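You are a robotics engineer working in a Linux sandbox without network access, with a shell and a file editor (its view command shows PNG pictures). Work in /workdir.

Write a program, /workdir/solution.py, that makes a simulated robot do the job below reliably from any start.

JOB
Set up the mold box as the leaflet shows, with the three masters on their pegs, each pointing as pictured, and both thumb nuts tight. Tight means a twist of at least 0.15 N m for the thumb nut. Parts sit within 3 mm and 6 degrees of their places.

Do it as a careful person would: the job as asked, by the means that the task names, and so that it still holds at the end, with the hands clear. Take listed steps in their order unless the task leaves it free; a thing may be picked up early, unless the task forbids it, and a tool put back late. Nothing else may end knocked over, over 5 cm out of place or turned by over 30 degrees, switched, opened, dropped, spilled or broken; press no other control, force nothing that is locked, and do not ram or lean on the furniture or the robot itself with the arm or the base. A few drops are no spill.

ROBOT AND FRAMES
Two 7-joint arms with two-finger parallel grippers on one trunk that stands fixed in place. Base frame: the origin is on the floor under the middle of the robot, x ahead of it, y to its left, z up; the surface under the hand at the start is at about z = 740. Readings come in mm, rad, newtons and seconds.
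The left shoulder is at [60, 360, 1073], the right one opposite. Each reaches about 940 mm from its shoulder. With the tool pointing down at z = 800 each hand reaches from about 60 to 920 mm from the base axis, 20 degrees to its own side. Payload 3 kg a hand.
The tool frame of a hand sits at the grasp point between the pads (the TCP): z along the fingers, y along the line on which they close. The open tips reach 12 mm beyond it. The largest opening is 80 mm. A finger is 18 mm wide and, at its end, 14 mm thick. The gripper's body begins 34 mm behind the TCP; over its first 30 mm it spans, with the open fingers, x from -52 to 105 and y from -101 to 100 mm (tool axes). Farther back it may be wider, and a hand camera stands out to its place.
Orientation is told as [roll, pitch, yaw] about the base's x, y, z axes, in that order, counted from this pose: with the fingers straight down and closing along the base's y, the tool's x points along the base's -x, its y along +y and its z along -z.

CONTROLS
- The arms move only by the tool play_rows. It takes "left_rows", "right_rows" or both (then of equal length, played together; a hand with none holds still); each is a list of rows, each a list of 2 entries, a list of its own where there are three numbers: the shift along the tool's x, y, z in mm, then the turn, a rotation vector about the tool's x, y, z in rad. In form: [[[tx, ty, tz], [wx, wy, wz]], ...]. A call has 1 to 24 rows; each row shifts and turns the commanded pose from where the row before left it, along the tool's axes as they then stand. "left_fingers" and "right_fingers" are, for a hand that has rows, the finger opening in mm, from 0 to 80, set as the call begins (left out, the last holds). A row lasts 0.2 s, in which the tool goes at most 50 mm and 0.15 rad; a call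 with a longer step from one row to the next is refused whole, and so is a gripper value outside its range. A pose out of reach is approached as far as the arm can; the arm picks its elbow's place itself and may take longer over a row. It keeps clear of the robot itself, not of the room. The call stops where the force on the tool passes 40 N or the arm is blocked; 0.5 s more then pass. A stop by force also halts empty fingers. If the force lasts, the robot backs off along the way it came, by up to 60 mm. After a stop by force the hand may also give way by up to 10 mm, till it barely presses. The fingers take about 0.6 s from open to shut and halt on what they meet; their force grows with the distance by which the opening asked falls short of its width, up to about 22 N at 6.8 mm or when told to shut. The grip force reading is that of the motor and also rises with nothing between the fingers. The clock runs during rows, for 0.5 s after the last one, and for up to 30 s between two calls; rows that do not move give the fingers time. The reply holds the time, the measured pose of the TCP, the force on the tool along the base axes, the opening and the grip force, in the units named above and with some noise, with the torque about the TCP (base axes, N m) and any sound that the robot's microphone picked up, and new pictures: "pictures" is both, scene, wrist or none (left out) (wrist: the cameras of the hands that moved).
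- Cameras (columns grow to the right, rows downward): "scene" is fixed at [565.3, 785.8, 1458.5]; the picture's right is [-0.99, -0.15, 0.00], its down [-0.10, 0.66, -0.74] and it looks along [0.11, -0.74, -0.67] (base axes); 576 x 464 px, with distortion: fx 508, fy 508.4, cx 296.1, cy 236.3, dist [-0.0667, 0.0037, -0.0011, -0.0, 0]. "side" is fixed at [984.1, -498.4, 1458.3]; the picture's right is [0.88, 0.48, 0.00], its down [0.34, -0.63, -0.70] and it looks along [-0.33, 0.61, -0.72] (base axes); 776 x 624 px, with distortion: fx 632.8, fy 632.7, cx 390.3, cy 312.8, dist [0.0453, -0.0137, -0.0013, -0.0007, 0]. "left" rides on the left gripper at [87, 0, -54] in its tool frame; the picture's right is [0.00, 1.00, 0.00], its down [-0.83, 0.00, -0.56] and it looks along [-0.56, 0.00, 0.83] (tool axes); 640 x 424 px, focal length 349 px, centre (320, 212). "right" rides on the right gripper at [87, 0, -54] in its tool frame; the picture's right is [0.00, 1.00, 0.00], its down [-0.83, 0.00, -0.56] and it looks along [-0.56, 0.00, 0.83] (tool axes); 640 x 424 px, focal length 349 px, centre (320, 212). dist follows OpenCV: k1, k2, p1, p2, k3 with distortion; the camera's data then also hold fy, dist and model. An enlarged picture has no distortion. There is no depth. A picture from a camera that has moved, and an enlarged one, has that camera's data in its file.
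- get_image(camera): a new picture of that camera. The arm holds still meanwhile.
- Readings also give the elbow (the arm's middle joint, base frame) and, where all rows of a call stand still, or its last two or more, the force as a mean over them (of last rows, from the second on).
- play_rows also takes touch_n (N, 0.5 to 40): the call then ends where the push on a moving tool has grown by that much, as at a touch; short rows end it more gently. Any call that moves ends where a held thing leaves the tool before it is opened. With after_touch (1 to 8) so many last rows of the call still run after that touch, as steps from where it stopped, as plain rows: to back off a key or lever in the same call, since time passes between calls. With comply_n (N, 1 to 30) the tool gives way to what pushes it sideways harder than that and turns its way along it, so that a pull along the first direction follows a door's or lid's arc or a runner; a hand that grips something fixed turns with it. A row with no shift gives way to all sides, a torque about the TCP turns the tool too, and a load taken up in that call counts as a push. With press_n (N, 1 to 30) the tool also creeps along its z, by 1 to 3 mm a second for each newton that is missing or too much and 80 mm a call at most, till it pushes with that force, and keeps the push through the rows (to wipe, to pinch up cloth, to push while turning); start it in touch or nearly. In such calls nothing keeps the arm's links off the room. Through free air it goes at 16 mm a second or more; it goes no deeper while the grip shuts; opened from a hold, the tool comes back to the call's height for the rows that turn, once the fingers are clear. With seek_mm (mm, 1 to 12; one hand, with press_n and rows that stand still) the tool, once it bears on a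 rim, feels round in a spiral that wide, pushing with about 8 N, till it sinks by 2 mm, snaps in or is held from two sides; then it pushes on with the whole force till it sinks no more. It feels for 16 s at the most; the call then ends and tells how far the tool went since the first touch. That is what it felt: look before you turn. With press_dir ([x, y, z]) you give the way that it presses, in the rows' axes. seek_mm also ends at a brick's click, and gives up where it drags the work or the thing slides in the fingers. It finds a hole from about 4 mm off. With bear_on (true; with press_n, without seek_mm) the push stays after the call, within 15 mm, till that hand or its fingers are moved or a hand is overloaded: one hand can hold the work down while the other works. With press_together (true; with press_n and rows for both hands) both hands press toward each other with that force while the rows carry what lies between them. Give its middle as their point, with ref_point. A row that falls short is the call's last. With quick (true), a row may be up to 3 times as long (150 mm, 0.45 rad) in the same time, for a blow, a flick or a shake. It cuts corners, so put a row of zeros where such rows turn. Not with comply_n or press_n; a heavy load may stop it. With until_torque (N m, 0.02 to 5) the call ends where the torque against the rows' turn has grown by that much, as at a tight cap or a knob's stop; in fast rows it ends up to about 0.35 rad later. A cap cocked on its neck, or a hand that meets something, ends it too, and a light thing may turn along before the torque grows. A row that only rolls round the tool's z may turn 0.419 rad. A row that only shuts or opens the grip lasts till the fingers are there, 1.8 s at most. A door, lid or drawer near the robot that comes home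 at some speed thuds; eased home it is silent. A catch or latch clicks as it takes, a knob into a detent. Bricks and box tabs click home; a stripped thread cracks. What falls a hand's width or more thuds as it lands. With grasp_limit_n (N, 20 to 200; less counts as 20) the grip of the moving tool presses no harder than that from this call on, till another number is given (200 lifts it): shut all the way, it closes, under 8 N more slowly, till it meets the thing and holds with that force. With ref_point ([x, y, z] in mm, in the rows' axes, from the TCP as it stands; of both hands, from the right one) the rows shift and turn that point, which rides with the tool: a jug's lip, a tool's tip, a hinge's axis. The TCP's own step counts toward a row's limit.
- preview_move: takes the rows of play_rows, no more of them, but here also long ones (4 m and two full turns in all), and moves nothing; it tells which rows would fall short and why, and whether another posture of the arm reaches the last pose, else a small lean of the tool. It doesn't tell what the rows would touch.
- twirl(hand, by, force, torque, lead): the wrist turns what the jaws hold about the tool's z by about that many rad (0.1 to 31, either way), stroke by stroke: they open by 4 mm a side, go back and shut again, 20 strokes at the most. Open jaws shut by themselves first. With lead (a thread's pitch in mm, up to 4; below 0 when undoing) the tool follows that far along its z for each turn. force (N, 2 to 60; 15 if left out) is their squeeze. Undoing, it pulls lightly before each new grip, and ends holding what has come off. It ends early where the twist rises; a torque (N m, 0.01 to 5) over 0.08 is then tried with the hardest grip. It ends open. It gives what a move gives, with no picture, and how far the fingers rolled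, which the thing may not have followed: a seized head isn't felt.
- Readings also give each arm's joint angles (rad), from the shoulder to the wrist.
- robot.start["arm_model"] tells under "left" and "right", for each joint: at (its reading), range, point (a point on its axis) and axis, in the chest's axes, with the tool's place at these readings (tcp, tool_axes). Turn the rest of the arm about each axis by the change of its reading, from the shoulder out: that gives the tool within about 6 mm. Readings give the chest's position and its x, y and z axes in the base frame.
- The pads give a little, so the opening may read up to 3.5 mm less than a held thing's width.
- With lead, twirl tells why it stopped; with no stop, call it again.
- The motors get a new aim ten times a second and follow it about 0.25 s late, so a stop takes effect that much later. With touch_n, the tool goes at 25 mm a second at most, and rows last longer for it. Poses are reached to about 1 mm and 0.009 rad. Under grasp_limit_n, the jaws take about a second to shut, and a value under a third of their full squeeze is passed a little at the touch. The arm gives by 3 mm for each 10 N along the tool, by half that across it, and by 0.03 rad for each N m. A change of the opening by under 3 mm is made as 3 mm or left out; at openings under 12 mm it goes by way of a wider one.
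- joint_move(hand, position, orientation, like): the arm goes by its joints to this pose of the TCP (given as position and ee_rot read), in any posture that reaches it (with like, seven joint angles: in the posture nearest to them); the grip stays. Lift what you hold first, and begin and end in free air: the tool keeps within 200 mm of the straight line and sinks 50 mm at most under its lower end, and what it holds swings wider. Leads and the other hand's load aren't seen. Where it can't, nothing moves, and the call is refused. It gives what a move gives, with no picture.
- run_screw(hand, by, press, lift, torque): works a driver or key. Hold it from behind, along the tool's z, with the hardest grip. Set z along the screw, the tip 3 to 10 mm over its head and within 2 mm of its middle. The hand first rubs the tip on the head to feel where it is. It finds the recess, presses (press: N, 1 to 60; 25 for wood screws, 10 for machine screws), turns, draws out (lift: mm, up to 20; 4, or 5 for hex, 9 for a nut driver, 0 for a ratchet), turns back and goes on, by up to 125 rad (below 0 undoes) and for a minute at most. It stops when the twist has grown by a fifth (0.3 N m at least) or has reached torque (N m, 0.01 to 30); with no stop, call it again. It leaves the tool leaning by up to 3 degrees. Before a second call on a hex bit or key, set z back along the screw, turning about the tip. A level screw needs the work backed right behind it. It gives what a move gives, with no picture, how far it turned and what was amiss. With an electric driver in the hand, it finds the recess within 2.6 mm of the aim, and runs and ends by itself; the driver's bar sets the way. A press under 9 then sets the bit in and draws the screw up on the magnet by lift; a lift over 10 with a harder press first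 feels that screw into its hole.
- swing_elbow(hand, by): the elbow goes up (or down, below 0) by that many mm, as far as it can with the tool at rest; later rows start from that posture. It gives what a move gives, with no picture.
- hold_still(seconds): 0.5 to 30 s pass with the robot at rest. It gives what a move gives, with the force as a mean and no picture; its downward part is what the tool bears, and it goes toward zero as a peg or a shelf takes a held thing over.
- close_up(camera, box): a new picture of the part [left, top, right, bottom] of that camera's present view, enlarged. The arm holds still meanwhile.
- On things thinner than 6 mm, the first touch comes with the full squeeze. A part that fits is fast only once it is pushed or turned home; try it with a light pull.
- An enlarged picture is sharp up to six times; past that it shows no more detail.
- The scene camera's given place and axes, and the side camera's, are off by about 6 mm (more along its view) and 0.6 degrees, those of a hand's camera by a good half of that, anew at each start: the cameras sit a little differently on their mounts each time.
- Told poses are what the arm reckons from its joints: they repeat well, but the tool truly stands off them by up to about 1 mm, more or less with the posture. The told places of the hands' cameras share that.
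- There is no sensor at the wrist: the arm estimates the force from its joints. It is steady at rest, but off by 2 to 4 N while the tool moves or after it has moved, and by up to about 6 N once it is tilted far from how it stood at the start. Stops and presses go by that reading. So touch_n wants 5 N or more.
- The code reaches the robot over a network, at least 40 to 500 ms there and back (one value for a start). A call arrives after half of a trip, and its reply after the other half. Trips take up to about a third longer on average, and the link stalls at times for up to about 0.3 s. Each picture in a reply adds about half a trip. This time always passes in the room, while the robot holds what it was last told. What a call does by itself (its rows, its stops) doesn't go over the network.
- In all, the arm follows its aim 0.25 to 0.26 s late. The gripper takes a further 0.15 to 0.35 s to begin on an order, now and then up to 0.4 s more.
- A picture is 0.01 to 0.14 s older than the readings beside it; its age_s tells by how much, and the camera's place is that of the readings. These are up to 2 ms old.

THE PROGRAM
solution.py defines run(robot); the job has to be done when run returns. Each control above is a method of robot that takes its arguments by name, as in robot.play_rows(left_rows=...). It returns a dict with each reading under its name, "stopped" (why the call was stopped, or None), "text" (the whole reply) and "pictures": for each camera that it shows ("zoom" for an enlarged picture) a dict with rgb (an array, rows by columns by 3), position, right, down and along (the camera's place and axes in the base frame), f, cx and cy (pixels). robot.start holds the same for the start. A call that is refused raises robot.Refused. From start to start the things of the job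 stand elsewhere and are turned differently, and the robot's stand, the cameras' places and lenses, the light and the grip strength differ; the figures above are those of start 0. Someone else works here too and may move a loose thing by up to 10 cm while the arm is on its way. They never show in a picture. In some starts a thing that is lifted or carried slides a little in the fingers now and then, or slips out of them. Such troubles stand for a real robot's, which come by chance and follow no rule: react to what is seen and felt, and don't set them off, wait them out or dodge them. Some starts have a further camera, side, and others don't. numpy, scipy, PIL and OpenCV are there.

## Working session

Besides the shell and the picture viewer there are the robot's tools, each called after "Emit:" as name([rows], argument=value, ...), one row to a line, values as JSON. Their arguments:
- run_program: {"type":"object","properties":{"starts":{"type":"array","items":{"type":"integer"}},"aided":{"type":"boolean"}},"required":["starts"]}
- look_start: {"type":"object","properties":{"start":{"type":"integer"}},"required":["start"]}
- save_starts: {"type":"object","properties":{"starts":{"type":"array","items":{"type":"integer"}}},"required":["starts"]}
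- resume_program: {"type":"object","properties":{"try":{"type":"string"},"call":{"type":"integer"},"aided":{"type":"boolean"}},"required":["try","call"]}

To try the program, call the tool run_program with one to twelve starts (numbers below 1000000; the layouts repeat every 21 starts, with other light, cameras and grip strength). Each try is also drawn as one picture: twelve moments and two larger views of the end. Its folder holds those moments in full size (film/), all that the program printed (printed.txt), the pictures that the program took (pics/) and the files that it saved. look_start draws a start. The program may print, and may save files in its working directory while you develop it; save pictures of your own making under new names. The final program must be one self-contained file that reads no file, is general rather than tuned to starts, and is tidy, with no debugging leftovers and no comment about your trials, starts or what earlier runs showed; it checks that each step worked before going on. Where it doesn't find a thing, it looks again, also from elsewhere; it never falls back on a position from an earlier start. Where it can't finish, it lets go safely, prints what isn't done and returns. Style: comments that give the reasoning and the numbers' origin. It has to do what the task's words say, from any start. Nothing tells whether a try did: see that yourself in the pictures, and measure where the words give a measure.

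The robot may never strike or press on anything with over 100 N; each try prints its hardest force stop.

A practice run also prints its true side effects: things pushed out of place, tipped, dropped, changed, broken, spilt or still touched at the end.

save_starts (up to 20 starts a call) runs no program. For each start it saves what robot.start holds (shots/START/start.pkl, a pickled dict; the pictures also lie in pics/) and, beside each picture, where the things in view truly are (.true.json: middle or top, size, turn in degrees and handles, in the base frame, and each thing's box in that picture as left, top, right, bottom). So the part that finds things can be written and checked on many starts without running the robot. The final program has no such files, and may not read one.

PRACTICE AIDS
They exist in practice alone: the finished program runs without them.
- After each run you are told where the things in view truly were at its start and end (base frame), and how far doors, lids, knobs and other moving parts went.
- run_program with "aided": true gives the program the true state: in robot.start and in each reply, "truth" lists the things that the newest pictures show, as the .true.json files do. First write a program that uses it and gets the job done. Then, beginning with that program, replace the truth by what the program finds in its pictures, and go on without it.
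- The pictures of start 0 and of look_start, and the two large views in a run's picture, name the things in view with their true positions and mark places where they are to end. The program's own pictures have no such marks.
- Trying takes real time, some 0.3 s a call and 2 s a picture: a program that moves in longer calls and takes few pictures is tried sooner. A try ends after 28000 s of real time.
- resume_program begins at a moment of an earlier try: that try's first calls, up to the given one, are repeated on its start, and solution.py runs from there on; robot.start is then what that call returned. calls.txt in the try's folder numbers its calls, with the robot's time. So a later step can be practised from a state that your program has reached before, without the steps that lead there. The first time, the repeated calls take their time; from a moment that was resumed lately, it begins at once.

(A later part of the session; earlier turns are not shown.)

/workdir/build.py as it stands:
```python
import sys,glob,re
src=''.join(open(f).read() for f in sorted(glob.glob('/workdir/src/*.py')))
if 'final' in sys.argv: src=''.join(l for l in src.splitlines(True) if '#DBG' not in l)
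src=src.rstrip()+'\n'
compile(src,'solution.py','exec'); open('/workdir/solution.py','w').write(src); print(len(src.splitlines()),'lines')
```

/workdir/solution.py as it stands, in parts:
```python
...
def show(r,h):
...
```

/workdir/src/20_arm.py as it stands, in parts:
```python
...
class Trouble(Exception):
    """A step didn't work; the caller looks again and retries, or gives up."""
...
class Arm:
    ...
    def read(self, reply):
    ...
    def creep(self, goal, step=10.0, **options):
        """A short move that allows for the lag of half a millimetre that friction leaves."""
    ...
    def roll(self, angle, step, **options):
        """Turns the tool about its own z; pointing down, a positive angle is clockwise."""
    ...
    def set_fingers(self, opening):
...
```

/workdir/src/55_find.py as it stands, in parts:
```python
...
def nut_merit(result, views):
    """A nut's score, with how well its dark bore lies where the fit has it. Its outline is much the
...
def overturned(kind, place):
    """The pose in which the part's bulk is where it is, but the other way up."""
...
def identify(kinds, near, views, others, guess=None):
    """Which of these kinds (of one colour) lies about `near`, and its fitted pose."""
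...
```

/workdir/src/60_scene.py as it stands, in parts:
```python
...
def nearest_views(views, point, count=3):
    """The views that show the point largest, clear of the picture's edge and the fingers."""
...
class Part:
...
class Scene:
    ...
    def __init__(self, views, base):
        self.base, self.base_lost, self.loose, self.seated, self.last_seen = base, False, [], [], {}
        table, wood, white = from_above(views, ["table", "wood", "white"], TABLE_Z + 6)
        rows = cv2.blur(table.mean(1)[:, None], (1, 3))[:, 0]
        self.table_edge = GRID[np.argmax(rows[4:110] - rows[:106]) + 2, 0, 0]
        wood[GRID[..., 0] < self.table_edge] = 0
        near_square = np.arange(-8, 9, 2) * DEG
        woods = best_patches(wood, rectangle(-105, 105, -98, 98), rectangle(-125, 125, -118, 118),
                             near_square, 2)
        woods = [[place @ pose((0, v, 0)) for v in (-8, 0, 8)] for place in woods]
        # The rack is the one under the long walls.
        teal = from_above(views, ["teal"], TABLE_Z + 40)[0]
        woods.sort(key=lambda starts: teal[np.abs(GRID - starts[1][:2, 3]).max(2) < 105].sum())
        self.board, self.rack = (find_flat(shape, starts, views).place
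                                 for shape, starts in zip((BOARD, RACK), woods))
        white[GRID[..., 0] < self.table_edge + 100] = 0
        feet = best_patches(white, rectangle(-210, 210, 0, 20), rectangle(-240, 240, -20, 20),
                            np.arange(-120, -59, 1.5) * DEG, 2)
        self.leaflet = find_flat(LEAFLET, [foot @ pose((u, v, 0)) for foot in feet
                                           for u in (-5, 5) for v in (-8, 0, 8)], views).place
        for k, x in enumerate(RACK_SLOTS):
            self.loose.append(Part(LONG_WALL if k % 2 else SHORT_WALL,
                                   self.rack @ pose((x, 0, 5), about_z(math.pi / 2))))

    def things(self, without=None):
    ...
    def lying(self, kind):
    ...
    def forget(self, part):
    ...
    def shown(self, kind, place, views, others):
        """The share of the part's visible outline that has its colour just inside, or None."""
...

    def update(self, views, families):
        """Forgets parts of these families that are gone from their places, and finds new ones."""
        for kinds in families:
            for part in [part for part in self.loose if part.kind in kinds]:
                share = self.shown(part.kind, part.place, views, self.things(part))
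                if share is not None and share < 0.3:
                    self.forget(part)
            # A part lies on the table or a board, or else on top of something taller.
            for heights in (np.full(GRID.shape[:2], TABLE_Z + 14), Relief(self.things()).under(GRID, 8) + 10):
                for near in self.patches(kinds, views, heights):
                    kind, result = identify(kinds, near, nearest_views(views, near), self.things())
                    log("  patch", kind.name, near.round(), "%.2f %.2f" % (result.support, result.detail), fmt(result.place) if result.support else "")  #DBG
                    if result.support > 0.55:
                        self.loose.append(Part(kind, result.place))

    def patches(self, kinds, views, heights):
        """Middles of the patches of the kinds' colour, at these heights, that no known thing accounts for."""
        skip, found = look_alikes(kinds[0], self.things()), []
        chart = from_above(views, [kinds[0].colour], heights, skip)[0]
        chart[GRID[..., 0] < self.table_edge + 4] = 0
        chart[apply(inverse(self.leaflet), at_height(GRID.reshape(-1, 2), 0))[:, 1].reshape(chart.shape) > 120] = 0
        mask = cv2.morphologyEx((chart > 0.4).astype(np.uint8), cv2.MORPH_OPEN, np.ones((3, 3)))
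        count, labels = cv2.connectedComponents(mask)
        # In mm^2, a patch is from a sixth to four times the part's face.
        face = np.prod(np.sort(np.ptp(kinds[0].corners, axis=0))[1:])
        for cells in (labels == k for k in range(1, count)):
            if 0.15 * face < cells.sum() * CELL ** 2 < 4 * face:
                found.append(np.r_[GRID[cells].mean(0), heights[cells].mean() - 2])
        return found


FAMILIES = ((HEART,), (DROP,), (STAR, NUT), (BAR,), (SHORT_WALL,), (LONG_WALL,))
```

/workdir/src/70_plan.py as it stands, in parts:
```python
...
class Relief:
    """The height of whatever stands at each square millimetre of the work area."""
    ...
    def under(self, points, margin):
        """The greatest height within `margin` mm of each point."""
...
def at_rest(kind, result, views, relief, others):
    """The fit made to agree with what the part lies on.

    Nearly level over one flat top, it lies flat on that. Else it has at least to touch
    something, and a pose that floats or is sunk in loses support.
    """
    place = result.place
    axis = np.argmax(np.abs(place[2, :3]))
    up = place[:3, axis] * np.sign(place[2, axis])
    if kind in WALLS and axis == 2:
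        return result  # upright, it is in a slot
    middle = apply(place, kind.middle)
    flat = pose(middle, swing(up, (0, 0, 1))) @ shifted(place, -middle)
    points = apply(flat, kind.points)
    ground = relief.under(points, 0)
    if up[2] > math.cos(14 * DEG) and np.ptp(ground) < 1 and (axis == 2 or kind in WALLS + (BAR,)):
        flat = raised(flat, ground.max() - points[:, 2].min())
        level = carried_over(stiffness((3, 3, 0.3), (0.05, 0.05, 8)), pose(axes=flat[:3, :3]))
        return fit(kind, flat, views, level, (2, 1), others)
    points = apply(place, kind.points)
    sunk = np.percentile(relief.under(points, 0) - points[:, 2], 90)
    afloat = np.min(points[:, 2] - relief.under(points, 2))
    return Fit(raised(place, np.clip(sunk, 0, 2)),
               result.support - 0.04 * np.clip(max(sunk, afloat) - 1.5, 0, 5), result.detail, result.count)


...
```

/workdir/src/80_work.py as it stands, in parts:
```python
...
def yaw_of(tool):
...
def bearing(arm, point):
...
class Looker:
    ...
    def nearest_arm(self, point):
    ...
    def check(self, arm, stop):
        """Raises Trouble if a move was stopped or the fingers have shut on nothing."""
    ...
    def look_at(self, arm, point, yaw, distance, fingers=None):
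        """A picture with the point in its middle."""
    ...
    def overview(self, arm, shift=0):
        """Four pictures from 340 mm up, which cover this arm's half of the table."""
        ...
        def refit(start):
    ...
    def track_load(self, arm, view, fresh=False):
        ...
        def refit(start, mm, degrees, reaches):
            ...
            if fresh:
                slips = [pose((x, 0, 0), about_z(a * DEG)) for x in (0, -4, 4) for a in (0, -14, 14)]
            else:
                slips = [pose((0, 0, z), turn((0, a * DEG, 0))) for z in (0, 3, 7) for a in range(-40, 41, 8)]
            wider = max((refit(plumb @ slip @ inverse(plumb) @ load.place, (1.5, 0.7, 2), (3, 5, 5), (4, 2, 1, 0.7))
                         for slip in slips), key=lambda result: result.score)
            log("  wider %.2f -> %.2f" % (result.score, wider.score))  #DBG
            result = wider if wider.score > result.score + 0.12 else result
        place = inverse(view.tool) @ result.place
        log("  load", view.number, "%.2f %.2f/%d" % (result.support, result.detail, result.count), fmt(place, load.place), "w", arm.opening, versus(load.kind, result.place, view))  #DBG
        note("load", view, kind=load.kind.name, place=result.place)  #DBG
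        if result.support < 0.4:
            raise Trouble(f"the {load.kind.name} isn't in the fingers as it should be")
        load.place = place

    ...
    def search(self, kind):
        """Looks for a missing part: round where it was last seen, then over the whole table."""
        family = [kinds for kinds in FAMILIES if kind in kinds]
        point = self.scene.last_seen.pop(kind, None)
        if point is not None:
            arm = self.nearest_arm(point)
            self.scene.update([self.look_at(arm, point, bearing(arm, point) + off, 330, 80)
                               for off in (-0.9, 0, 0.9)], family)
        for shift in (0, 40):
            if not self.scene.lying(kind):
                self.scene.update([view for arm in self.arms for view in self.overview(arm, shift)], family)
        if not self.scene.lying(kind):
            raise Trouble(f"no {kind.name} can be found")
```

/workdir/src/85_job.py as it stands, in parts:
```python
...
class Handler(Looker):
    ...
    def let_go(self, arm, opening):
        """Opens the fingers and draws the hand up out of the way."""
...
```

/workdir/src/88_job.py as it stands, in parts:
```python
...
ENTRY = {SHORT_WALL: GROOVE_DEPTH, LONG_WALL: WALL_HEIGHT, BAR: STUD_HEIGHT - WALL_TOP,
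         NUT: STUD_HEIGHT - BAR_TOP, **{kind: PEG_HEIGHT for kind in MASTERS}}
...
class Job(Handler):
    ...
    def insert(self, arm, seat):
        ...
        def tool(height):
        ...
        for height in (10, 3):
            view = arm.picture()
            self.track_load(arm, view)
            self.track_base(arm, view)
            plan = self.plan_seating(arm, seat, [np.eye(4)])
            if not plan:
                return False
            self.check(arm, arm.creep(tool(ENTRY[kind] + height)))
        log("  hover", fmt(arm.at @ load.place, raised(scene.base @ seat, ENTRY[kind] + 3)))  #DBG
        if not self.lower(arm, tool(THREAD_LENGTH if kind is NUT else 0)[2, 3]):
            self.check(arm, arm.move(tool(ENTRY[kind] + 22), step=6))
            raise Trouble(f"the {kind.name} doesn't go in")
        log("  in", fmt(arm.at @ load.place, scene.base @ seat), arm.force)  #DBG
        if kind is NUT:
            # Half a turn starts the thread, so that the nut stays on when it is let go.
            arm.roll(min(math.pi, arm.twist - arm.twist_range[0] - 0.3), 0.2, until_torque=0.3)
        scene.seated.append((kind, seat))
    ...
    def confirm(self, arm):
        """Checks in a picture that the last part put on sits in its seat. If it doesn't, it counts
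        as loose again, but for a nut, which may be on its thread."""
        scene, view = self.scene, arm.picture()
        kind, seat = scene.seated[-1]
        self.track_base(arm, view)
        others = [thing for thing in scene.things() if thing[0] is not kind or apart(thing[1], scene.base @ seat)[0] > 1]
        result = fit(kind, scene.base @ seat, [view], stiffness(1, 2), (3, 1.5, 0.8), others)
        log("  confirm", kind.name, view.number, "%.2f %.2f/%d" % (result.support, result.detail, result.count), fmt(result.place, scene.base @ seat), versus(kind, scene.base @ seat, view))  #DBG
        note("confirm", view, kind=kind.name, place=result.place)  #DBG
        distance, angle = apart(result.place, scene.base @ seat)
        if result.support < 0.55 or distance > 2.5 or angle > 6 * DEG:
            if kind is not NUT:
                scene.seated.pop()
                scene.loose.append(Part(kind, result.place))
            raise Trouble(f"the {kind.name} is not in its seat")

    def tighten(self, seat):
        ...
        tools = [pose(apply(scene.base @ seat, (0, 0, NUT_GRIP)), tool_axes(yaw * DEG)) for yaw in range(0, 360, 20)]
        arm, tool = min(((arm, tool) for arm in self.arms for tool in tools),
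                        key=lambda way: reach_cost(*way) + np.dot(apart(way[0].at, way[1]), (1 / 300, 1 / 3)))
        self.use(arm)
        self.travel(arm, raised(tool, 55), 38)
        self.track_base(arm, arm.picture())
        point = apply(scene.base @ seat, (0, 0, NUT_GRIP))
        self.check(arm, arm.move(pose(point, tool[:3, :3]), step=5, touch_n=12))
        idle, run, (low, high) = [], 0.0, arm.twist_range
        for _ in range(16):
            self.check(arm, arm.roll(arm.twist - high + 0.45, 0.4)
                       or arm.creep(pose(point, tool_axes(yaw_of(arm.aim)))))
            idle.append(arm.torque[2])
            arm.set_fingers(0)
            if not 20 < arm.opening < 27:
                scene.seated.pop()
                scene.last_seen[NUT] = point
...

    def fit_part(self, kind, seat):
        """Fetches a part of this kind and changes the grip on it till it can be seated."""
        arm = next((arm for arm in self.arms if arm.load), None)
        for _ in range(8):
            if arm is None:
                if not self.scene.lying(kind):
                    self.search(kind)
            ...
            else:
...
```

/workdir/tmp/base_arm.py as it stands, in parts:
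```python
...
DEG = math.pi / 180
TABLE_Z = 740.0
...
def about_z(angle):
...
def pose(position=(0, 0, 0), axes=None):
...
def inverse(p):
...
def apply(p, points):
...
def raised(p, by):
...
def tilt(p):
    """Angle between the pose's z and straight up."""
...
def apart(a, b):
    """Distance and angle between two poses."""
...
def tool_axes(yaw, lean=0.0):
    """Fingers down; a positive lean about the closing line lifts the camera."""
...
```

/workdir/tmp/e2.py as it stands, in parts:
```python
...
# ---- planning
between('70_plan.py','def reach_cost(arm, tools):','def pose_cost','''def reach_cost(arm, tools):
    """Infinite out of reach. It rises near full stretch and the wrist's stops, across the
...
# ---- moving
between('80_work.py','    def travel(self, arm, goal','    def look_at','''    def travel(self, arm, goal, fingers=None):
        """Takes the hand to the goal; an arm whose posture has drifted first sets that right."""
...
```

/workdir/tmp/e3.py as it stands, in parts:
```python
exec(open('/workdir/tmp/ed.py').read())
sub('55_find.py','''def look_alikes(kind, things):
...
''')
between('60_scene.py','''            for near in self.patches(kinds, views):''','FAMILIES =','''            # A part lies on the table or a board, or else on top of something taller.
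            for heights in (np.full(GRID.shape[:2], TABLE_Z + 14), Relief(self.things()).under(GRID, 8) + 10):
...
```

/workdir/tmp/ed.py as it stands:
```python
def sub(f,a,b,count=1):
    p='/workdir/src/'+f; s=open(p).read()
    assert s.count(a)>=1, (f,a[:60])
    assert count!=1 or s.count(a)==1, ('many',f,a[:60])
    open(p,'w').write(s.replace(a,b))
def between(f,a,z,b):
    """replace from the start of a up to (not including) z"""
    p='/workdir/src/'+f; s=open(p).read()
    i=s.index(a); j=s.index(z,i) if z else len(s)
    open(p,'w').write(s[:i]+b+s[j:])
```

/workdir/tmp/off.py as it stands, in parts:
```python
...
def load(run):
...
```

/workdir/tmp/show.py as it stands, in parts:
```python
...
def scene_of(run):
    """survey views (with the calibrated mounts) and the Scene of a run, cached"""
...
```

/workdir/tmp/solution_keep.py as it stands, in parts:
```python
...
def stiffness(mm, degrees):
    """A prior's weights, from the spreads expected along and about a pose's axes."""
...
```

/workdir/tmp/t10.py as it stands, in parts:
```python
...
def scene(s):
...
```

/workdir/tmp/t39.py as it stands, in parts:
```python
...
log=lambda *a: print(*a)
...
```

View /workdir/tmp/m1.png

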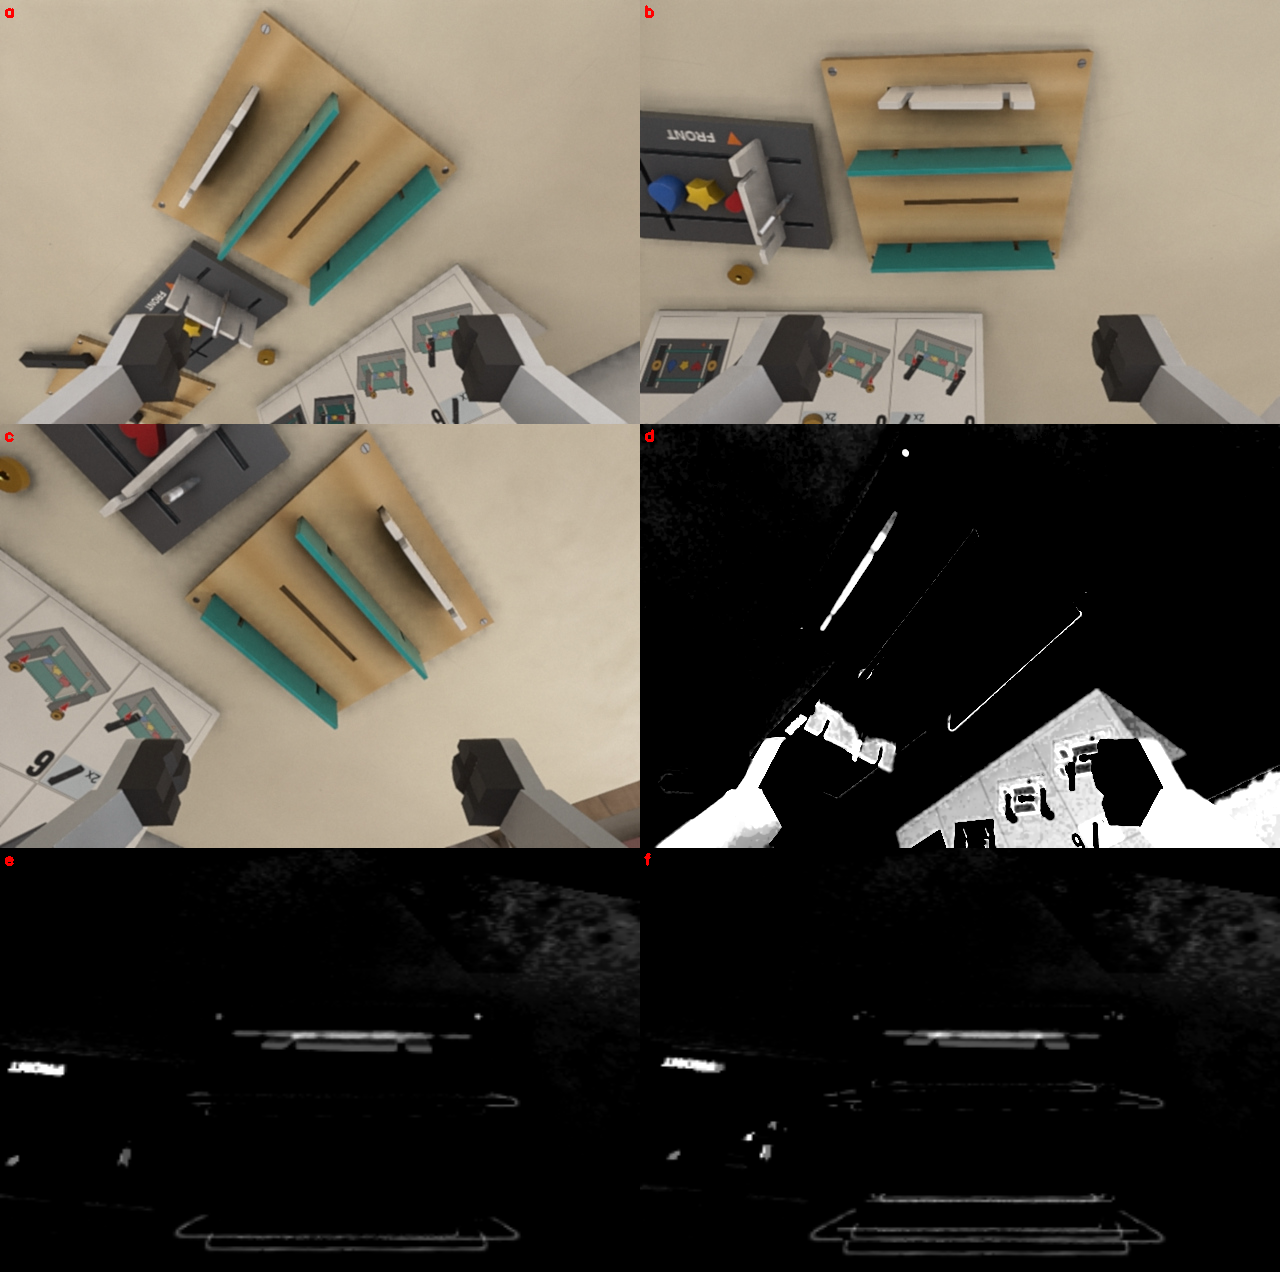

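```bash
cd /workdir && cat > tmp/e4.py <<'E'
exec(open('/workdir/tmp/ed.py').read())
between('60_scene.py','''    def update(self, views, families):''','    def patches(self','''    def update(self, views, families):
        """Forgets parts of these families that are gone from their places, and finds new ones.
        Returns the best support of those."""
        best = 0
        for kinds in families:
            for part in [part for part in self.loose if part.kind in kinds]:
                share = self.shown(part.kind, part.place, views, self.things(part))
                if share is not None and share < 0.3:
                    self.forget(part)
            for near, guess in self.leads(kinds, views):
                close, things = nearest_views(views, near), self.things()
                kind, result = identify(kinds, near, close, things, guess)
                log("  patch", kind.name, near.round(), "%.2f %.2f" % (result.support, result.detail), (fmt(result.place), self.shown(kind, result.place, close, things)) if result.support else "")  #DBG
                if result.support > 0.55 and (self.shown(kind, result.place, close, things) or 0) > 0.45:
                    self.loose.append(Part(kind, result.place))
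                    best = max(best, result.support)
        return best

    def leads(self, kinds, views):
        """Yields points at which there may be a new part, each with a guess at its pose or None."""
        # A wall that has dropped back into its slot is seen edge on, and hardly makes a patch.
        for part in self.racked():
            if part.kind in kinds and all(np.linalg.norm(part.middle - known.middle) > 25 for known in self.loose):
                yield part.middle, part.place
        # A part lies on the table or a board, or else on top of something taller.
        for heights in (np.full(GRID.shape[:2], TABLE_Z + 14), Relief(self.things()).under(GRID, 8) + 10):
            yield from ((near, None) for near in self.patches(kinds, views, heights))

''')
sub('60_scene.py','''        for k, x in enumerate(RACK_SLOTS):
            self.loose.append(Part(LONG_WALL if k % 2 else SHORT_WALL,
                                   self.rack @ pose((x, 0, 5), about_z(math.pi / 2))))
''','''        self.loose = self.racked()

    def racked(self):
        """The walls as they would stand in the rack's slots."""
        return [Part(WALLS[k % 2], self.rack @ pose((x, 0, 5), about_z(math.pi / 2))) for k, x in enumerate(RACK_SLOTS)]
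''')
sub('60_scene.py','''self.base, self.base_lost, self.loose, self.seated, self.last_seen = base, False, [], [], {}''','''self.base, self.base_lost, self.seated, self.last_seen = base, False, [], {}''')
sub('60_scene.py','''        # In mm^2, a patch is from a sixth to four times the part's face.
''','''        # In mm^2, a patch is from a sixth (of a wall: its edge) to four times the part's face.
''')
sub('60_scene.py','''if 0.15 * face < cells.sum()''','''if min(0.15 * face, 300) < cells.sum()''')
between('80_work.py','''        point = self.scene.last_seen.pop(kind, None)''','''        if not self.scene.lying(kind):
            raise''','''        point, support = self.scene.last_seen.pop(kind, None), 0
        if point is not None:
            arm = self.nearest_arm(point)
            support = self.scene.update([self.look_at(arm, point, bearing(arm, point) + off, 330, 80)
                                         for off in (-0.9, 0, 0.9)], family)
        for shift in (0, 40):
            if support < 0.75 - shift / 200 or not self.scene.lying(kind):
                support = max(support, self.scene.update(
                    [view for arm in self.arms for view in self.overview(arm, shift)], family))
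''')
# held nut: which way up
sub('80_work.py','''        place = inverse(view.tool) @ result.place
        log("  load"''','''        if fresh and load.kind is NUT:  # seen from this near, it is plain which way up it is
            turned = overturned(NUT, inverse(view.tool) @ result.place)
            result = max([result] + [refit(pose((0, 0, z)) @ turned, 1.5, 2, (2.5, 1.2, 0.7)) for z in (0, -3, 3)],
                         key=lambda result: nut_merit(result, [view]))
        place = inverse(view.tool) @ result.place
        log("  load"''')
# seating
sub('88_job.py','''        log("  hover"''','''        if apart(arm.at, tool(ENTRY[kind] + 3))[0] > 0.6:
            self.check(arm, arm.creep(tool(ENTRY[kind] + 3)))
        log("  hover"''')
sub('88_job.py','''        result = fit(kind, scene.base @ seat, [view], stiffness(1, 2), (3, 1.5, 0.8), others)
''','''        # It is also tried standing proud, which one view would otherwise take for a poor fit.
        result = max((fit(kind, raised(scene.base @ seat, height), [view], stiffness(1, 2), (3, 1.5, 0.8), others)
                      for height in (0, 4, 8)), key=lambda result: result.score - 0.01 * apart(result.place, scene.base @ seat)[0])
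''')
between('88_job.py','''        idle, run, (low, high)''','    def fit_part','''        run, (low, high) = 0.0, arm.twist_range
        for _ in range(14):
            self.check(arm, arm.roll(arm.twist - high + 0.45, 0.4)
                       or arm.creep(pose(point, tool_axes(yaw_of(arm.aim)))))
            arm.set_fingers(0)
            if not 20 < arm.opening < 27:
                scene.seated.pop()
                scene.last_seen[NUT] = point
                self.let_go(arm, 38)
                raise Trouble("the thumb nut has come off its stud")
            # The thread is about five turns long from here; the last of them are made slowly.
            before, near = arm.twist, run > 24
            stop = arm.roll(arm.twist - low - (2.1 if near else 0.45), 0.16 if near else 0.4, until_torque=0.22)
            run += before - arm.twist
            log("  stroke %.1f" % run, fmt(arm.at)[:19], arm.opening, arm.force, arm.torque[2])  #DBG
            if (near or stop) and arm.twist > low + 1.8 and self.resists(arm):
                self.let_go(arm, 38)
                return self.confirm(arm)
            arm.set_fingers(38)
        self.let_go(arm, 38)
        raise Trouble("the thumb nut doesn't come tight")

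    def resists(self, arm):
        """Turns on in small steps, and returns whether the nut takes more than the 0.15 N m asked.

        On a tight nut the pads slip, and its corners, 45 degrees apart, force them a millimetre
        open: against their squeeze of about 20 N that takes over 0.2 N m. The twist's reading
        errs by as much as that, so it only counts from 0.6 N m.
        """
        openings, twists = [arm.opening], [0.0]
        for _ in range(12):
            arm.roll(0.13, 0.065)
            openings.append(arm.opening)
            twists.append(arm.torque[2])
            if openings[-1] > min(openings) + 0.9 or min(twists[-2:]) > 0.6:
                log("  TIGHT", openings, np.round(twists[1:], 2).tolist())  #DBG
                return True
        log("  free", openings, np.round(twists[1:], 2).tolist())  #DBG
        return False

''')
E
python tmp/e4.py; export OMP_NUM_THREADS=1 OPENBLAS_NUM_THREADS=1; python tmp/t39.py; python build.py; cat tmp/sum.py
```

```text
  patch short wall [675. 340. 769.] 0.95 0.54 ('(674.0 343.1 748.3 | 3.7 -3.5 89.6)', np.float32(0.75886184))
  patch short wall [783. 340. 769.] 0.20 0.10 ('(788.4 291.6 847.9 | -90.3 70.3 8.8)', np.float32(0.031209897))
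  patch short wall [707. 110. 752.] 0.27 0.28 ('(731.1 149.3 819.4 | -26.1 -110.9 19.6)', np.float32(0.20724072))
  patch short wall [704. 122. 763.] 0.27 0.22 ('(700.7 173.1 812.0 | -15.4 50.5 -2.0)', np.float32(0.35113955))
(42, 43, 44) [('short wall', '(674.0 343.1 748.3 | 3.7 -3.5 89.6)')] 2.8361759185791016
  patch short wall [675. 340. 769.] 0.85 0.54 ('(674.7 343.0 750.2 | 3.1 -3.8 89.5)', np.float32(0.6443397))
  patch short wall [783. 340. 769.] 0.26 0.19 ('(786.4 384.1 842.8 | 68.1 -119.6 99.1)', np.float32(0.18557444))
  patch short wall [708. 108. 752.] 0.30 0.25 ('(689.3 79.4 808.2 | -64.9 -80.5 -81.7)', np.float32(0.6023859))
  patch short wall [703. 109. 763.] 0.23 0.46 ('(693.4 127.3 807.7 | 81.1 57.1 -57.3)', np.float32(0.5395074))
  patch short wall [1026.  -64.  909.] 0.00 0.00 
range(45, 53) [('short wall', '(674.7 343.0 750.2 | 3.1 -3.8 89.5)')] 3.52742075920105
  patch short wall [675. 340. 769.] 0.87 0.50 ('(674.7 343.4 750.7 | 4.5 3.1 -90.3)', np.float32(0.5534419))
  patch short wall [783. 340. 769.] 0.09 0.06 ('(785.2 338.9 788.5 | -124.0 -126.8 4.9)', np.float32(0.0))
  patch short wall [709. 109. 752.] 0.90 0.68 ('(733.1 112.7 707.7 | -50.8 18.1 63.5)', np.float32(0.9597046))
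range(53, 61) [('short wall', '(674.7 343.4 750.7 | 4.5 3.1 -90.3)'), ('short wall', '(733.1 112.7 707.7 | -50.8 18.1 63.5)')] 2.4844229221343994
2420 lines
"""sum.py RUNPREFIX [pattern]: the noteworthy lines of each log"""
import sys,glob,re
pat=sys.argv[2] if len(sys.argv)>2 else 'TROUBLE|CRASH|GAVE|SCORE|hand over|put back| rough|Error'
for d in sorted(glob.glob(f'/workdir/runs/{sys.argv[1]}*'),key=lambda d:int(d.split('start')[-1])):
    try: L=open(d+'/log.txt').read().splitlines()
    except OSError: print(d,'no log'); continue
    s=int(d.split('start')[-1]); c=lambda w:sum(w in l for l in L)
    print(f"== {s} (L{s%21}) {L[-1].split(']')[0][1:]}s aside {c(' aside ')} seek {c(' sought ')} strokes {c(' stroke ')} tight {c(' TIGHT ')} wider {c('base wider')} {'DONE' if c('] DONE') else 'NOT DONE'}")
    step=''
    for l in L:
        if ' STEP ' in l: step=l.split('STEP ')[1].split(' (')[0]
        if re.search(pat,l) and 'SCORE ok 11' not in l: print('   ',step[:6],l[:190])
```

```bash
cd /workdir && cat > tmp/e5.py <<'E'
exec(open('/workdir/tmp/ed.py').read())
sub('70_plan.py','''    if kind in WALLS and axis == 2:
''','''    if apply(place, kind.corners)[:, 2].min() < TABLE_Z - 10:
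        return Fit(place)
    if kind in WALLS and axis == 2:
''')
sub('60_scene.py','''if result.support > 0.55 and (self.shown(kind, result.place, close, things) or 0) > 0.45:''',
'''if result.support > 0.55 and (self.shown(kind, result.place, close, things) or 0) > 0.4:''')
E
python tmp/e5.py; sed -i "s/pat=sys.argv\[2\] if len(sys.argv)>2 else '/&SHORT|/" tmp/sum.py; sed -i "s/wider {c('base wider')}/wider {c('base wider')} unwind {c(' unwind ')}/" tmp/sum.py
cat > tmp/t40.py <<'E'
# survey regression: all parts found, no false ones
import sys; sys.argv=['x']; __name__='x'
exec(open('/workdir/tmp/show.py').read())
log=lambda *a: None
for r in sorted(glob.glob('runs/010*'))+sorted(glob.glob('runs/008*')):
    run=r[5:]; V,sc=scene_of(run); vs=[V[n] for n in range(8)]; del V
    sc.loose=sc.racked(); t=time.time(); sc.update(vs,FAMILIES[:4])
    T={(t['name'],tuple(t['centre'])):t for v in vs for t in v.truth}
    out=[]
    for p in sc.loose[4:]:
        c=[t for t in T.values() if p.kind.name in t['name']]; t0=min(c,key=lambda t:np.linalg.norm(p.middle-t['centre']))
        d=np.linalg.norm(p.middle-t0['centre']); dt=abs(tilt(p.place)/DEG-t0['tilt'])
        if d>4 or dt>12: out.append('%s d%.0f tilt %.0f/%d'%(p.kind.name,d,tilt(p.place)/DEG,t0['tilt']))
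    print(run,len(sc.loose)-4,out,'%.0fs'%(time.time()-t))
E
export OMP_NUM_THREADS=1 OPENBLAS_NUM_THREADS=1; python tmp/t40.py
```

```text
010_start0 7 [] 7s
010_start1 7 [] 9s
010_start14 7 [] 12s
010_start16 7 [] 9s
010_start17 7 ['thumb nut d1 tilt 15/0', 'clamp bar d1 tilt 17/3'] 7s
010_start3 7 [] 7s
010_start4 7 [] 8s
010_start7 7 [] 8s
008_start1 7 [] 7s
008_start12 7 [] 8s
008_start13 7 [] 6s
008_start18 7 [] 6s
008_start2 7 [] 5s
008_start5 7 [] 7s
```

```bash
cd /workdir && python build.py
```

```text
2422 lines
```

Emit:
run_program(starts=[8,9,10,11,15,16,19,20], aided=true)

```text
start 8: the program ran to its end; ended at 843 s after 496 calls; force stops 0; side effects: none; picture: runs/016_start8/film.png
truly, at the start (base frame, mm): mold base middle [633.0, 127.0, 779.0], turned -38.0 degrees; heart master middle [884.0, -133.0, 748.0], turned -169.0 degrees; star master middle [626.0, -82.0, 756.0], turned 123.0 degrees; drop master middle [474.0, 54.0, 748.0], turned 115.0 degrees; short wall middle [624.0, 390.0, 769.0], turned -90.0 degrees; long wall middle [678.0, 390.0, 769.0], turned -90.0 degrees; clamp bar middle [564.0, -199.0, 747.0], turned -121.0 degrees; short wall middle [732.0, 390.0, 769.0], turned -90.0 degrees; long wall middle [786.0, 390.0, 769.0], turned -90.0 degrees; clamp bar middle [670.0, -175.0, 751.0], turned -118.0 degrees; thumb nut middle [680.0, -86.0, 755.0], turned -87.0 degrees; thumb nut middle [833.0, 51.0, 747.0], turned -114.0 degrees
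truly, at the end (base frame, mm): mold base middle [633.0, 126.0, 779.0], turned -37.0 degrees; heart master middle [606.0, 147.0, 764.0], turned -39.0 degrees; star master middle [634.0, 127.0, 764.0], turned -38.0 degrees; drop master middle [661.0, 108.0, 764.0], turned -37.0 degrees; short wall middle [677.0, 92.0, 772.0], turned -127.0 degrees; long wall middle [655.0, 155.0, 772.0], turned -37.0 degrees; clamp bar middle [693.0, 80.0, 799.0], turned -127.0 degrees; short wall middle [588.0, 160.0, 772.0], turned 53.0 degrees; long wall middle [611.0, 97.0, 772.0], turned -37.0 degrees; clamp bar middle [573.0, 172.0, 799.0], turned -127.0 degrees; thumb nut middle [692.0, 81.0, 813.0], turned -56.0 degrees; thumb nut middle [573.0, 172.0, 813.0], turned 141.0 degrees
Trying again: the short wall doesn't go in
The mold box is set up and both thumb nuts are tight.

start 9: the program ran to its end; ended at 1074 s after 566 calls; force stops 0; side effects: none; picture: runs/016_start9/film.png
truly, at the start (base frame, mm): mold base middle [735.0, 210.0, 779.0], turned 101.0 degrees; heart master middle [799.0, 52.0, 756.0], turned 22.0 degrees; star master middle [565.0, 208.0, 748.0], turned -23.0 degrees; drop master middle [561.0, 126.0, 748.0], turned -153.0 degrees; short wall middle [674.0, 440.0, 769.0], turned -90.0 degrees; long wall middle [728.0, 440.0, 769.0], turned -90.0 degrees; clamp bar middle [730.0, -181.0, 747.0], turned 0.0 degrees; short wall middle [782.0, 440.0, 769.0], turned -90.0 degrees; long wall middle [836.0, 440.0, 769.0], turned -90.0 degrees; clamp bar middle [870.0, -111.0, 751.0], turned 134.0 degrees; thumb nut middle [716.0, 17.0, 755.0], turned -101.0 degrees; thumb nut middle [743.0, -138.0, 747.0], turned 28.0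 degrees
truly, at the end (base frame, mm): mold base middle [734.0, 209.0, 779.0], turned 101.0 degrees; heart master middle [741.0, 176.0, 764.0], turned 101.0 degrees; star master middle [733.0, 209.0, 764.0], turned 101.0 degrees; drop master middle [725.0, 242.0, 764.0], turned 101.0 degrees; short wall middle [745.0, 154.0, 772.0], turned -169.0 degrees; long wall middle [770.0, 216.0, 772.0], turned -79.0 degrees; clamp bar middle [750.0, 135.0, 799.0], turned -169.0 degrees; short wall middle [723.0, 264.0, 772.0], turned 11.0 degrees; long wall middle [699.0, 202.0, 772.0], turned 101.0 degrees; clamp bar middle [720.0, 282.0, 799.0], turned 11.0 degrees; thumb nut middle [749.0, 136.0, 813.0], turned -88.0 degrees; thumb nut middle [720.0, 283.0, 813.0], turned -109.0 degrees
Trying again: the drop is not where it was
Trying again: the long wall is not in its seat
Trying again: the clamp bar is not in its seat
The mold box is set up and both thumb nuts are tight.

start 10: the program ran to its end; ended at 103 s after 61 calls; force stops 0; side effects: mould star is still touched; picture: runs/016_start10/film.png
truly, at the start (base frame, mm): mold base middle [562.0, 49.0, 779.0], turned -63.0 degrees; heart master middle [836.0, -1.0, 748.0], turned -43.0 degrees; star master middle [726.0, -317.0, 748.0], turned 69.0 degrees; drop master middle [717.0, -251.0, 756.0], turned 84.0 degrees; short wall middle [624.0, 290.0, 769.0], turned -90.0 degrees; long wall middle [678.0, 290.0, 769.0], turned -90.0 degrees; clamp bar middle [570.0, -230.0, 747.0], turned -104.0 degrees; short wall middle [732.0, 290.0, 769.0], turned -90.0 degrees; long wall middle [786.0, 290.0, 769.0], turned -90.0 degrees; clamp bar middle [751.0, -127.0, 756.0], turned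 81.0 degrees; thumb nut middle [686.0, -188.0, 755.0], turned -159.0 degrees; thumb nut middle [801.0, 98.0, 747.0], turned 133.0 degrees; leaflet middle [986.0, 31.0, 873.0], turned -93.0 degrees
truly, at the end (base frame, mm): mold base middle [562.0, 49.0, 779.0], turned -63.0 degrees; heart master middle [836.0, -1.0, 748.0], turned -43.0 degrees; star master middle [379.0, -399.0, 1060.0], turned 108.0 degrees; drop master middle [717.0, -251.0, 756.0], turned 84.0 degrees; short wall middle [624.0, 290.0, 769.0], turned -90.0 degrees; long wall middle [678.0, 290.0, 769.0], turned -90.0 degrees; clamp bar middle [570.0, -230.0, 747.0], turned -104.0 degrees; short wall middle [732.0, 290.0, 769.0], turned -90.0 degrees; long wall middle [786.0, 290.0, 769.0], turned -90.0 degrees; clamp bar middle [751.0, -127.0, 756.0], turned 81.0 degrees; thumb nut middle [686.0, -188.0, 755.0], turned -159.0 degrees; thumb nut middle [801.0, 98.0, 747.0], turned 133.0 degrees
Trying again: a move was refused: it found no way there; nothing moved
Trying again: a move was refused: it found no way there; nothing moved
Trying again: a move was refused: it found no way there; nothing moved
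Trying again: a move was refused: it found no way there; nothing moved
Trying again: a move was refused: it found no way there; nothing moved
Trying again: a move was refused: it found no way there; nothing moved
Trying again: a move was refused: it found no way there; nothing moved
Trying again: a move was refused: it found no way there; nothing moved
Trying again: a move was refused: it found no way there; nothing moved
Trying again: a move was refused: it found no way there; nothing moved
Not done, as a move was refused: it found no way there; nothing moved. Still to fit: heart, star, drop, short wall, short wall, long wall, long wall, clamp bar, clamp bar, thumb nut, thumb nut.
a move was refused: it found no way there; nothing moved
a move was refused: it found no way there; nothing moved

start 11: the program ran to its end; ended at 905 s after 543 calls; force stops 1, the hardest at 40 N; side effects: none; picture: runs/016_start11/film.png
truly, at the start (base frame, mm): mold base middle [601.0, 190.0, 779.0], turned 60.0 degrees; heart master middle [851.0, -146.0, 748.0], turned -78.0 degrees; star master middle [730.0, -38.0, 756.0], turned -163.0 degrees; drop master middle [544.0, -8.0, 748.0], turned -41.0 degrees; short wall middle [624.0, 440.0, 769.0], turned -90.0 degrees; long wall middle [678.0, 440.0, 769.0], turned -90.0 degrees; clamp bar middle [831.0, 187.0, 747.0], turned 90.0 degrees; short wall middle [732.0, 440.0, 769.0], turned -90.0 degrees; long wall middle [786.0, 440.0, 769.0], turned -90.0 degrees; clamp bar middle [753.0, -146.0, 751.0], turned 54.0 degrees; thumb nut middle [812.0, 89.0, 747.0], turned 70.0 degrees; thumb nut middle [644.0, -52.0, 755.0], turned 176.0 degrees
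truly, at the end (base frame, mm): mold base middle [598.0, 188.0, 779.0], turned 61.0 degrees; heart master middle [581.0, 159.0, 764.0], turned 60.0 degrees; star master middle [597.0, 189.0, 764.0], turned 61.0 degrees; drop master middle [612.0, 219.0, 764.0], turned 62.0 degrees; short wall middle [625.0, 236.0, 772.0], turned -29.0 degrees; long wall middle [629.0, 170.0, 772.0], turned -119.0 degrees; clamp bar middle [634.0, 253.0, 799.0], turned 151.0 degrees; short wall middle [570.0, 139.0, 772.0], turned -29.0 degrees; long wall middle [566.0, 205.0, 772.0], turned -119.0 degrees; clamp bar middle [561.0, 123.0, 799.0], turned 151.0 degrees; thumb nut middle [561.0, 122.0, 813.0], turned 126.0 degrees; thumb nut middle [634.0, 253.0, 813.0], turned -158.0 degrees
Looking again: the leaflet's drawing is not clear
Looking again: the leaflet's drawing is not clear
Trying again: the long wall doesn't go in
Trying again: the clamp bar is not in its seat
The mold box is set up and both thumb nuts are tight.

start 15: the program ran to its end; ended at 847 s after 472 calls; force stops 0; side effects: none; picture: runs/016_start15/film.png
truly, at the start (base frame, mm): mold base middle [700.0, 63.0, 779.0], turned -84.0 degrees; heart master middle [695.0, -94.0, 756.0], turned -96.0 degrees; star master middle [848.0, -310.0, 748.0], turned 106.0 degrees; drop master middle [492.0, -146.0, 748.0], turned 6.0 degrees; short wall middle [624.0, 290.0, 769.0], turned -90.0 degrees; long wall middle [678.0, 290.0, 769.0], turned -90.0 degrees; clamp bar middle [553.0, 35.0, 747.0], turned 156.0 degrees; short wall middle [732.0, 290.0, 769.0], turned -90.0 degrees; long wall middle [786.0, 290.0, 769.0], turned -90.0 degrees; clamp bar middle [780.0, -142.0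, 758.0], turned 81.0 degrees; thumb nut middle [848.0, 16.0, 747.0], turned 167.0 degrees; thumb nut middle [711.0, -204.0, 755.0], turned -132.0 degrees
truly, at the end (base frame, mm): mold base middle [700.0, 63.0, 779.0], turned -85.0 degrees; heart master middle [696.0, 97.0, 764.0], turned -84.0 degrees; star master middle [701.0, 63.0, 764.0], turned -84.0 degrees; drop master middle [705.0, 29.0, 764.0], turned -84.0 degrees; short wall middle [705.0, 7.0, 772.0], turned -175.0 degrees; long wall middle [735.0, 67.0, 772.0], turned -84.0 degrees; clamp bar middle [707.0, -11.0, 799.0], turned 6.0 degrees; short wall middle [694.0, 119.0, 772.0], turned 5.0 degrees; long wall middle [664.0, 60.0, 772.0], turned -84.0 degrees; clamp bar middle [693.0, 138.0, 799.0], turned 6.0 degrees; thumb nut middle [692.0, 138.0, 813.0], turned -62.0 degrees; thumb nut middle [707.0, -12.0, 813.0], turned -16.0 degrees
The mold box is set up and both thumb nuts are tight.

start 16: the program ran to its end; ended at 985 s after 595 calls; force stops 0; side effects: none; picture: runs/016_start16/film.png
truly, at the start (base frame, mm): mold base middle [590.0, 180.0, 779.0], turned -13.0 degrees; heart master middle [767.0, 57.0, 756.0], turned -116.0 degrees; star master middle [871.0, -51.0, 748.0], turned 48.0 degrees; drop master middle [818.0, 0.0, 753.0], turned 179.0 degrees; short wall middle [624.0, 440.0, 769.0], turned -90.0 degrees; long wall middle [678.0, 440.0, 769.0], turned -90.0 degrees; clamp bar middle [563.0, -4.0, 747.0], turned 95.0 degrees; short wall middle [732.0, 440.0, 769.0], turned -90.0 degrees; long wall middle [786.0, 440.0, 769.0], turned -90.0 degrees; clamp bar middle [677.0, -143.0, 751.0], turned 47.0 degrees; thumb nut middle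 [705.0, -24.0, 755.0], turned 73.0 degrees; thumb nut middle [766.0, 108.0, 747.0], turned -156.0 degrees
truly, at the end (base frame, mm): mold base middle [587.0, 182.0, 779.0], turned -13.0 degrees; heart master middle [555.0, 190.0, 764.0], turned -13.0 degrees; star master middle [588.0, 183.0, 764.0], turned -13.0 degrees; drop master middle [621.0, 177.0, 764.0], turned -13.0 degrees; short wall middle [642.0, 169.0, 772.0], turned -103.0 degrees; long wall middle [596.0, 217.0, 772.0], turned -13.0 degrees; clamp bar middle [660.0, 165.0, 799.0], turned 77.0 degrees; short wall middle [533.0, 195.0, 772.0], turned -103.0 degrees; long wall middle [579.0, 147.0, 772.0], turned -13.0 degrees; clamp bar middle [514.0, 199.0, 799.0], turned 76.0 degrees; thumb nut middle [660.0, 165.0, 813.0], turned 125.0 degrees; thumb nut middle [514.0, 199.0, 813.0], turned -49.0 degrees
Trying again: the heart is not in its seat
Trying again: the left arm stopped: it fell short
Trying again: the short wall is not in its seat
Trying again: the short wall slipped out of the fingers
Trying again: the short wall is not in its seat
The mold box is set up and both thumb nuts are tight.

start 19: the program ran to its end; ended at 637 s after 401 calls; force stops 0; side effects: mould nut is still touched; picture: runs/016_start19/film.png
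truly, at the start (base frame, mm): mold base middle [618.0, 199.0, 779.0], turned -171.0 degrees; heart master middle [525.0, -102.0, 748.0], turned 124.0 degrees; star master middle [532.0, 314.0, 748.0], turned -10.0 degrees; drop master middle [526.0, 7.0, 748.0], turned 139.0 degrees; short wall middle [624.0, 440.0, 769.0], turned -90.0 degrees; long wall middle [678.0, 440.0, 769.0], turned -90.0 degrees; clamp bar middle [701.0, -161.0, 751.0], turned 51.0 degrees; short wall middle [732.0, 440.0, 769.0], turned -90.0 degrees; long wall middle [786.0, 440.0, 769.0], turned -90.0 degrees; clamp bar middle [793.0, 201.0, 747.0], turned -78.0 degrees; thumb nut middle [772.0, 110.0, 747.0], turned 79.0 degrees; thumb nut middle [719.0, 34.0, 755.0], turned 42.0 degrees
truly, at the end (base frame, mm): mold base middle [616.0, 200.0, 779.0], turned -171.0 degrees; heart master middle [650.0, 205.0, 764.0], turned -171.0 degrees; star master middle [616.0, 199.0, 764.0], turned -171.0 degrees; drop master middle [583.0, 192.0, 764.0], turned -170.0 degrees; short wall middle [671.0, 209.0, 772.0], turned -81.0 degrees; long wall middle [622.0, 164.0, 772.0], turned 9.0 degrees; clamp bar middle [543.0, 188.0, 799.0], turned 99.0 degrees; short wall middle [561.0, 191.0, 772.0], turned -81.0 degrees; long wall middle [610.0, 235.0, 772.0], turned -171.0 degrees; clamp bar middle [691.0, 211.0, 799.0], turned -80.0 degrees; thumb nut middle [382.0, 401.0, 1065.0], turned -90.0 degrees; thumb nut middle [690.0, 212.0, 813.0], turned 27.0 degrees
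Trying again: the fingers missed the star
Trying again: the thumb nut slipped out of the fingers
Trying again: the right hand missed the thumb nut
Trying again: a move was refused: it found no way there; nothing moved
Trying again: a move was refused: it found no way there; nothing moved
Trying again: a move was refused: it found no way there; nothing moved
Trying again: a move was refused: it found no way there; nothing moved
Trying again: a move was refused: it found no way there; nothing moved
Trying again: a move was refused: it found no way there; nothing moved
Trying again: a move was refused: it found no way there; nothing moved
Trying again: a move was refused: it found no way there; nothing moved
Not done, as a move was refused: it found no way there; nothing moved. Still to fit: thumb nut.
a move was refused: it found no way there; nothing moved
a move was refused: it found no way there; nothing moved

start 20: the program ran to its end; ended at 94 s after 59 calls; force stops 0; side effects: mould star is still touched; picture: runs/016_start20/film.png
truly, at the start (base frame, mm): mold base middle [692.0, 104.0, 779.0], turned -107.0 degrees; heart master middle [484.0, -88.0, 748.0], turned -170.0 degrees; star master middle [833.0, 149.0, 748.0], turned -169.0 degrees; drop master middle [840.0, 27.0, 748.0], turned 158.0 degrees; short wall middle [624.0, 340.0, 769.0], turned -90.0 degrees; long wall middle [678.0, 340.0, 769.0], turned -90.0 degrees; clamp bar middle [593.0, -194.0, 751.0], turned 68.0 degrees; short wall middle [732.0, 340.0, 769.0], turned -90.0 degrees; long wall middle [786.0, 340.0, 769.0], turned -90.0 degrees; clamp bar middle [685.0, -110.0, 758.0], turned -106.0 degrees; thumb nut middle [754.0, -124.0, 755.0], turned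 50.0 degrees; thumb nut middle [509.0, 137.0, 747.0], turned -122.0 degrees
truly, at the end (base frame, mm): mold base middle [692.0, 104.0, 779.0], turned -107.0 degrees; heart master middle [484.0, -88.0, 748.0], turned -170.0 degrees; star master middle [380.0, 401.0, 1060.0], turned 0.0 degrees; drop master middle [840.0, 27.0, 748.0], turned 158.0 degrees; short wall middle [624.0, 340.0, 769.0], turned -90.0 degrees; long wall middle [678.0, 340.0, 769.0], turned -90.0 degrees; clamp bar middle [593.0, -194.0, 751.0], turned 68.0 degrees; short wall middle [732.0, 340.0, 769.0], turned -90.0 degrees; long wall middle [786.0, 340.0, 769.0], turned -90.0 degrees; clamp bar middle [685.0, -110.0, 758.0], turned -106.0 degrees; thumb nut middle [754.0, -124.0, 755.0], turned 50.0 degrees; thumb nut middle [509.0, 137.0, 747.0], turned -122.0 degrees
Trying again: a move was refused: it found no way there; nothing moved
Trying again: a move was refused: it found no way there; nothing moved
Trying again: a move was refused: it found no way there; nothing moved
Trying again: a move was refused: it found no way there; nothing moved
Trying again: a move was refused: it found no way there; nothing moved
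Trying again: a move was refused: it found no way there; nothing moved
Trying again: a move was refused: it found no way there; nothing moved
Trying again: a move was refused: it found no way there; nothing moved
Trying again: a move was refused: it found no way there; nothing moved
Trying again: a move was refused: it found no way there; nothing moved
Not done, as a move was refused: it found no way there; nothing moved. Still to fit: heart, star, drop, short wall, short wall, long wall, long wall, clamp bar, clamp bar, thumb nut, thumb nut.
a move was refused: it found no way there; nothing moved
a move was refused: it found no way there; nothing moved
```

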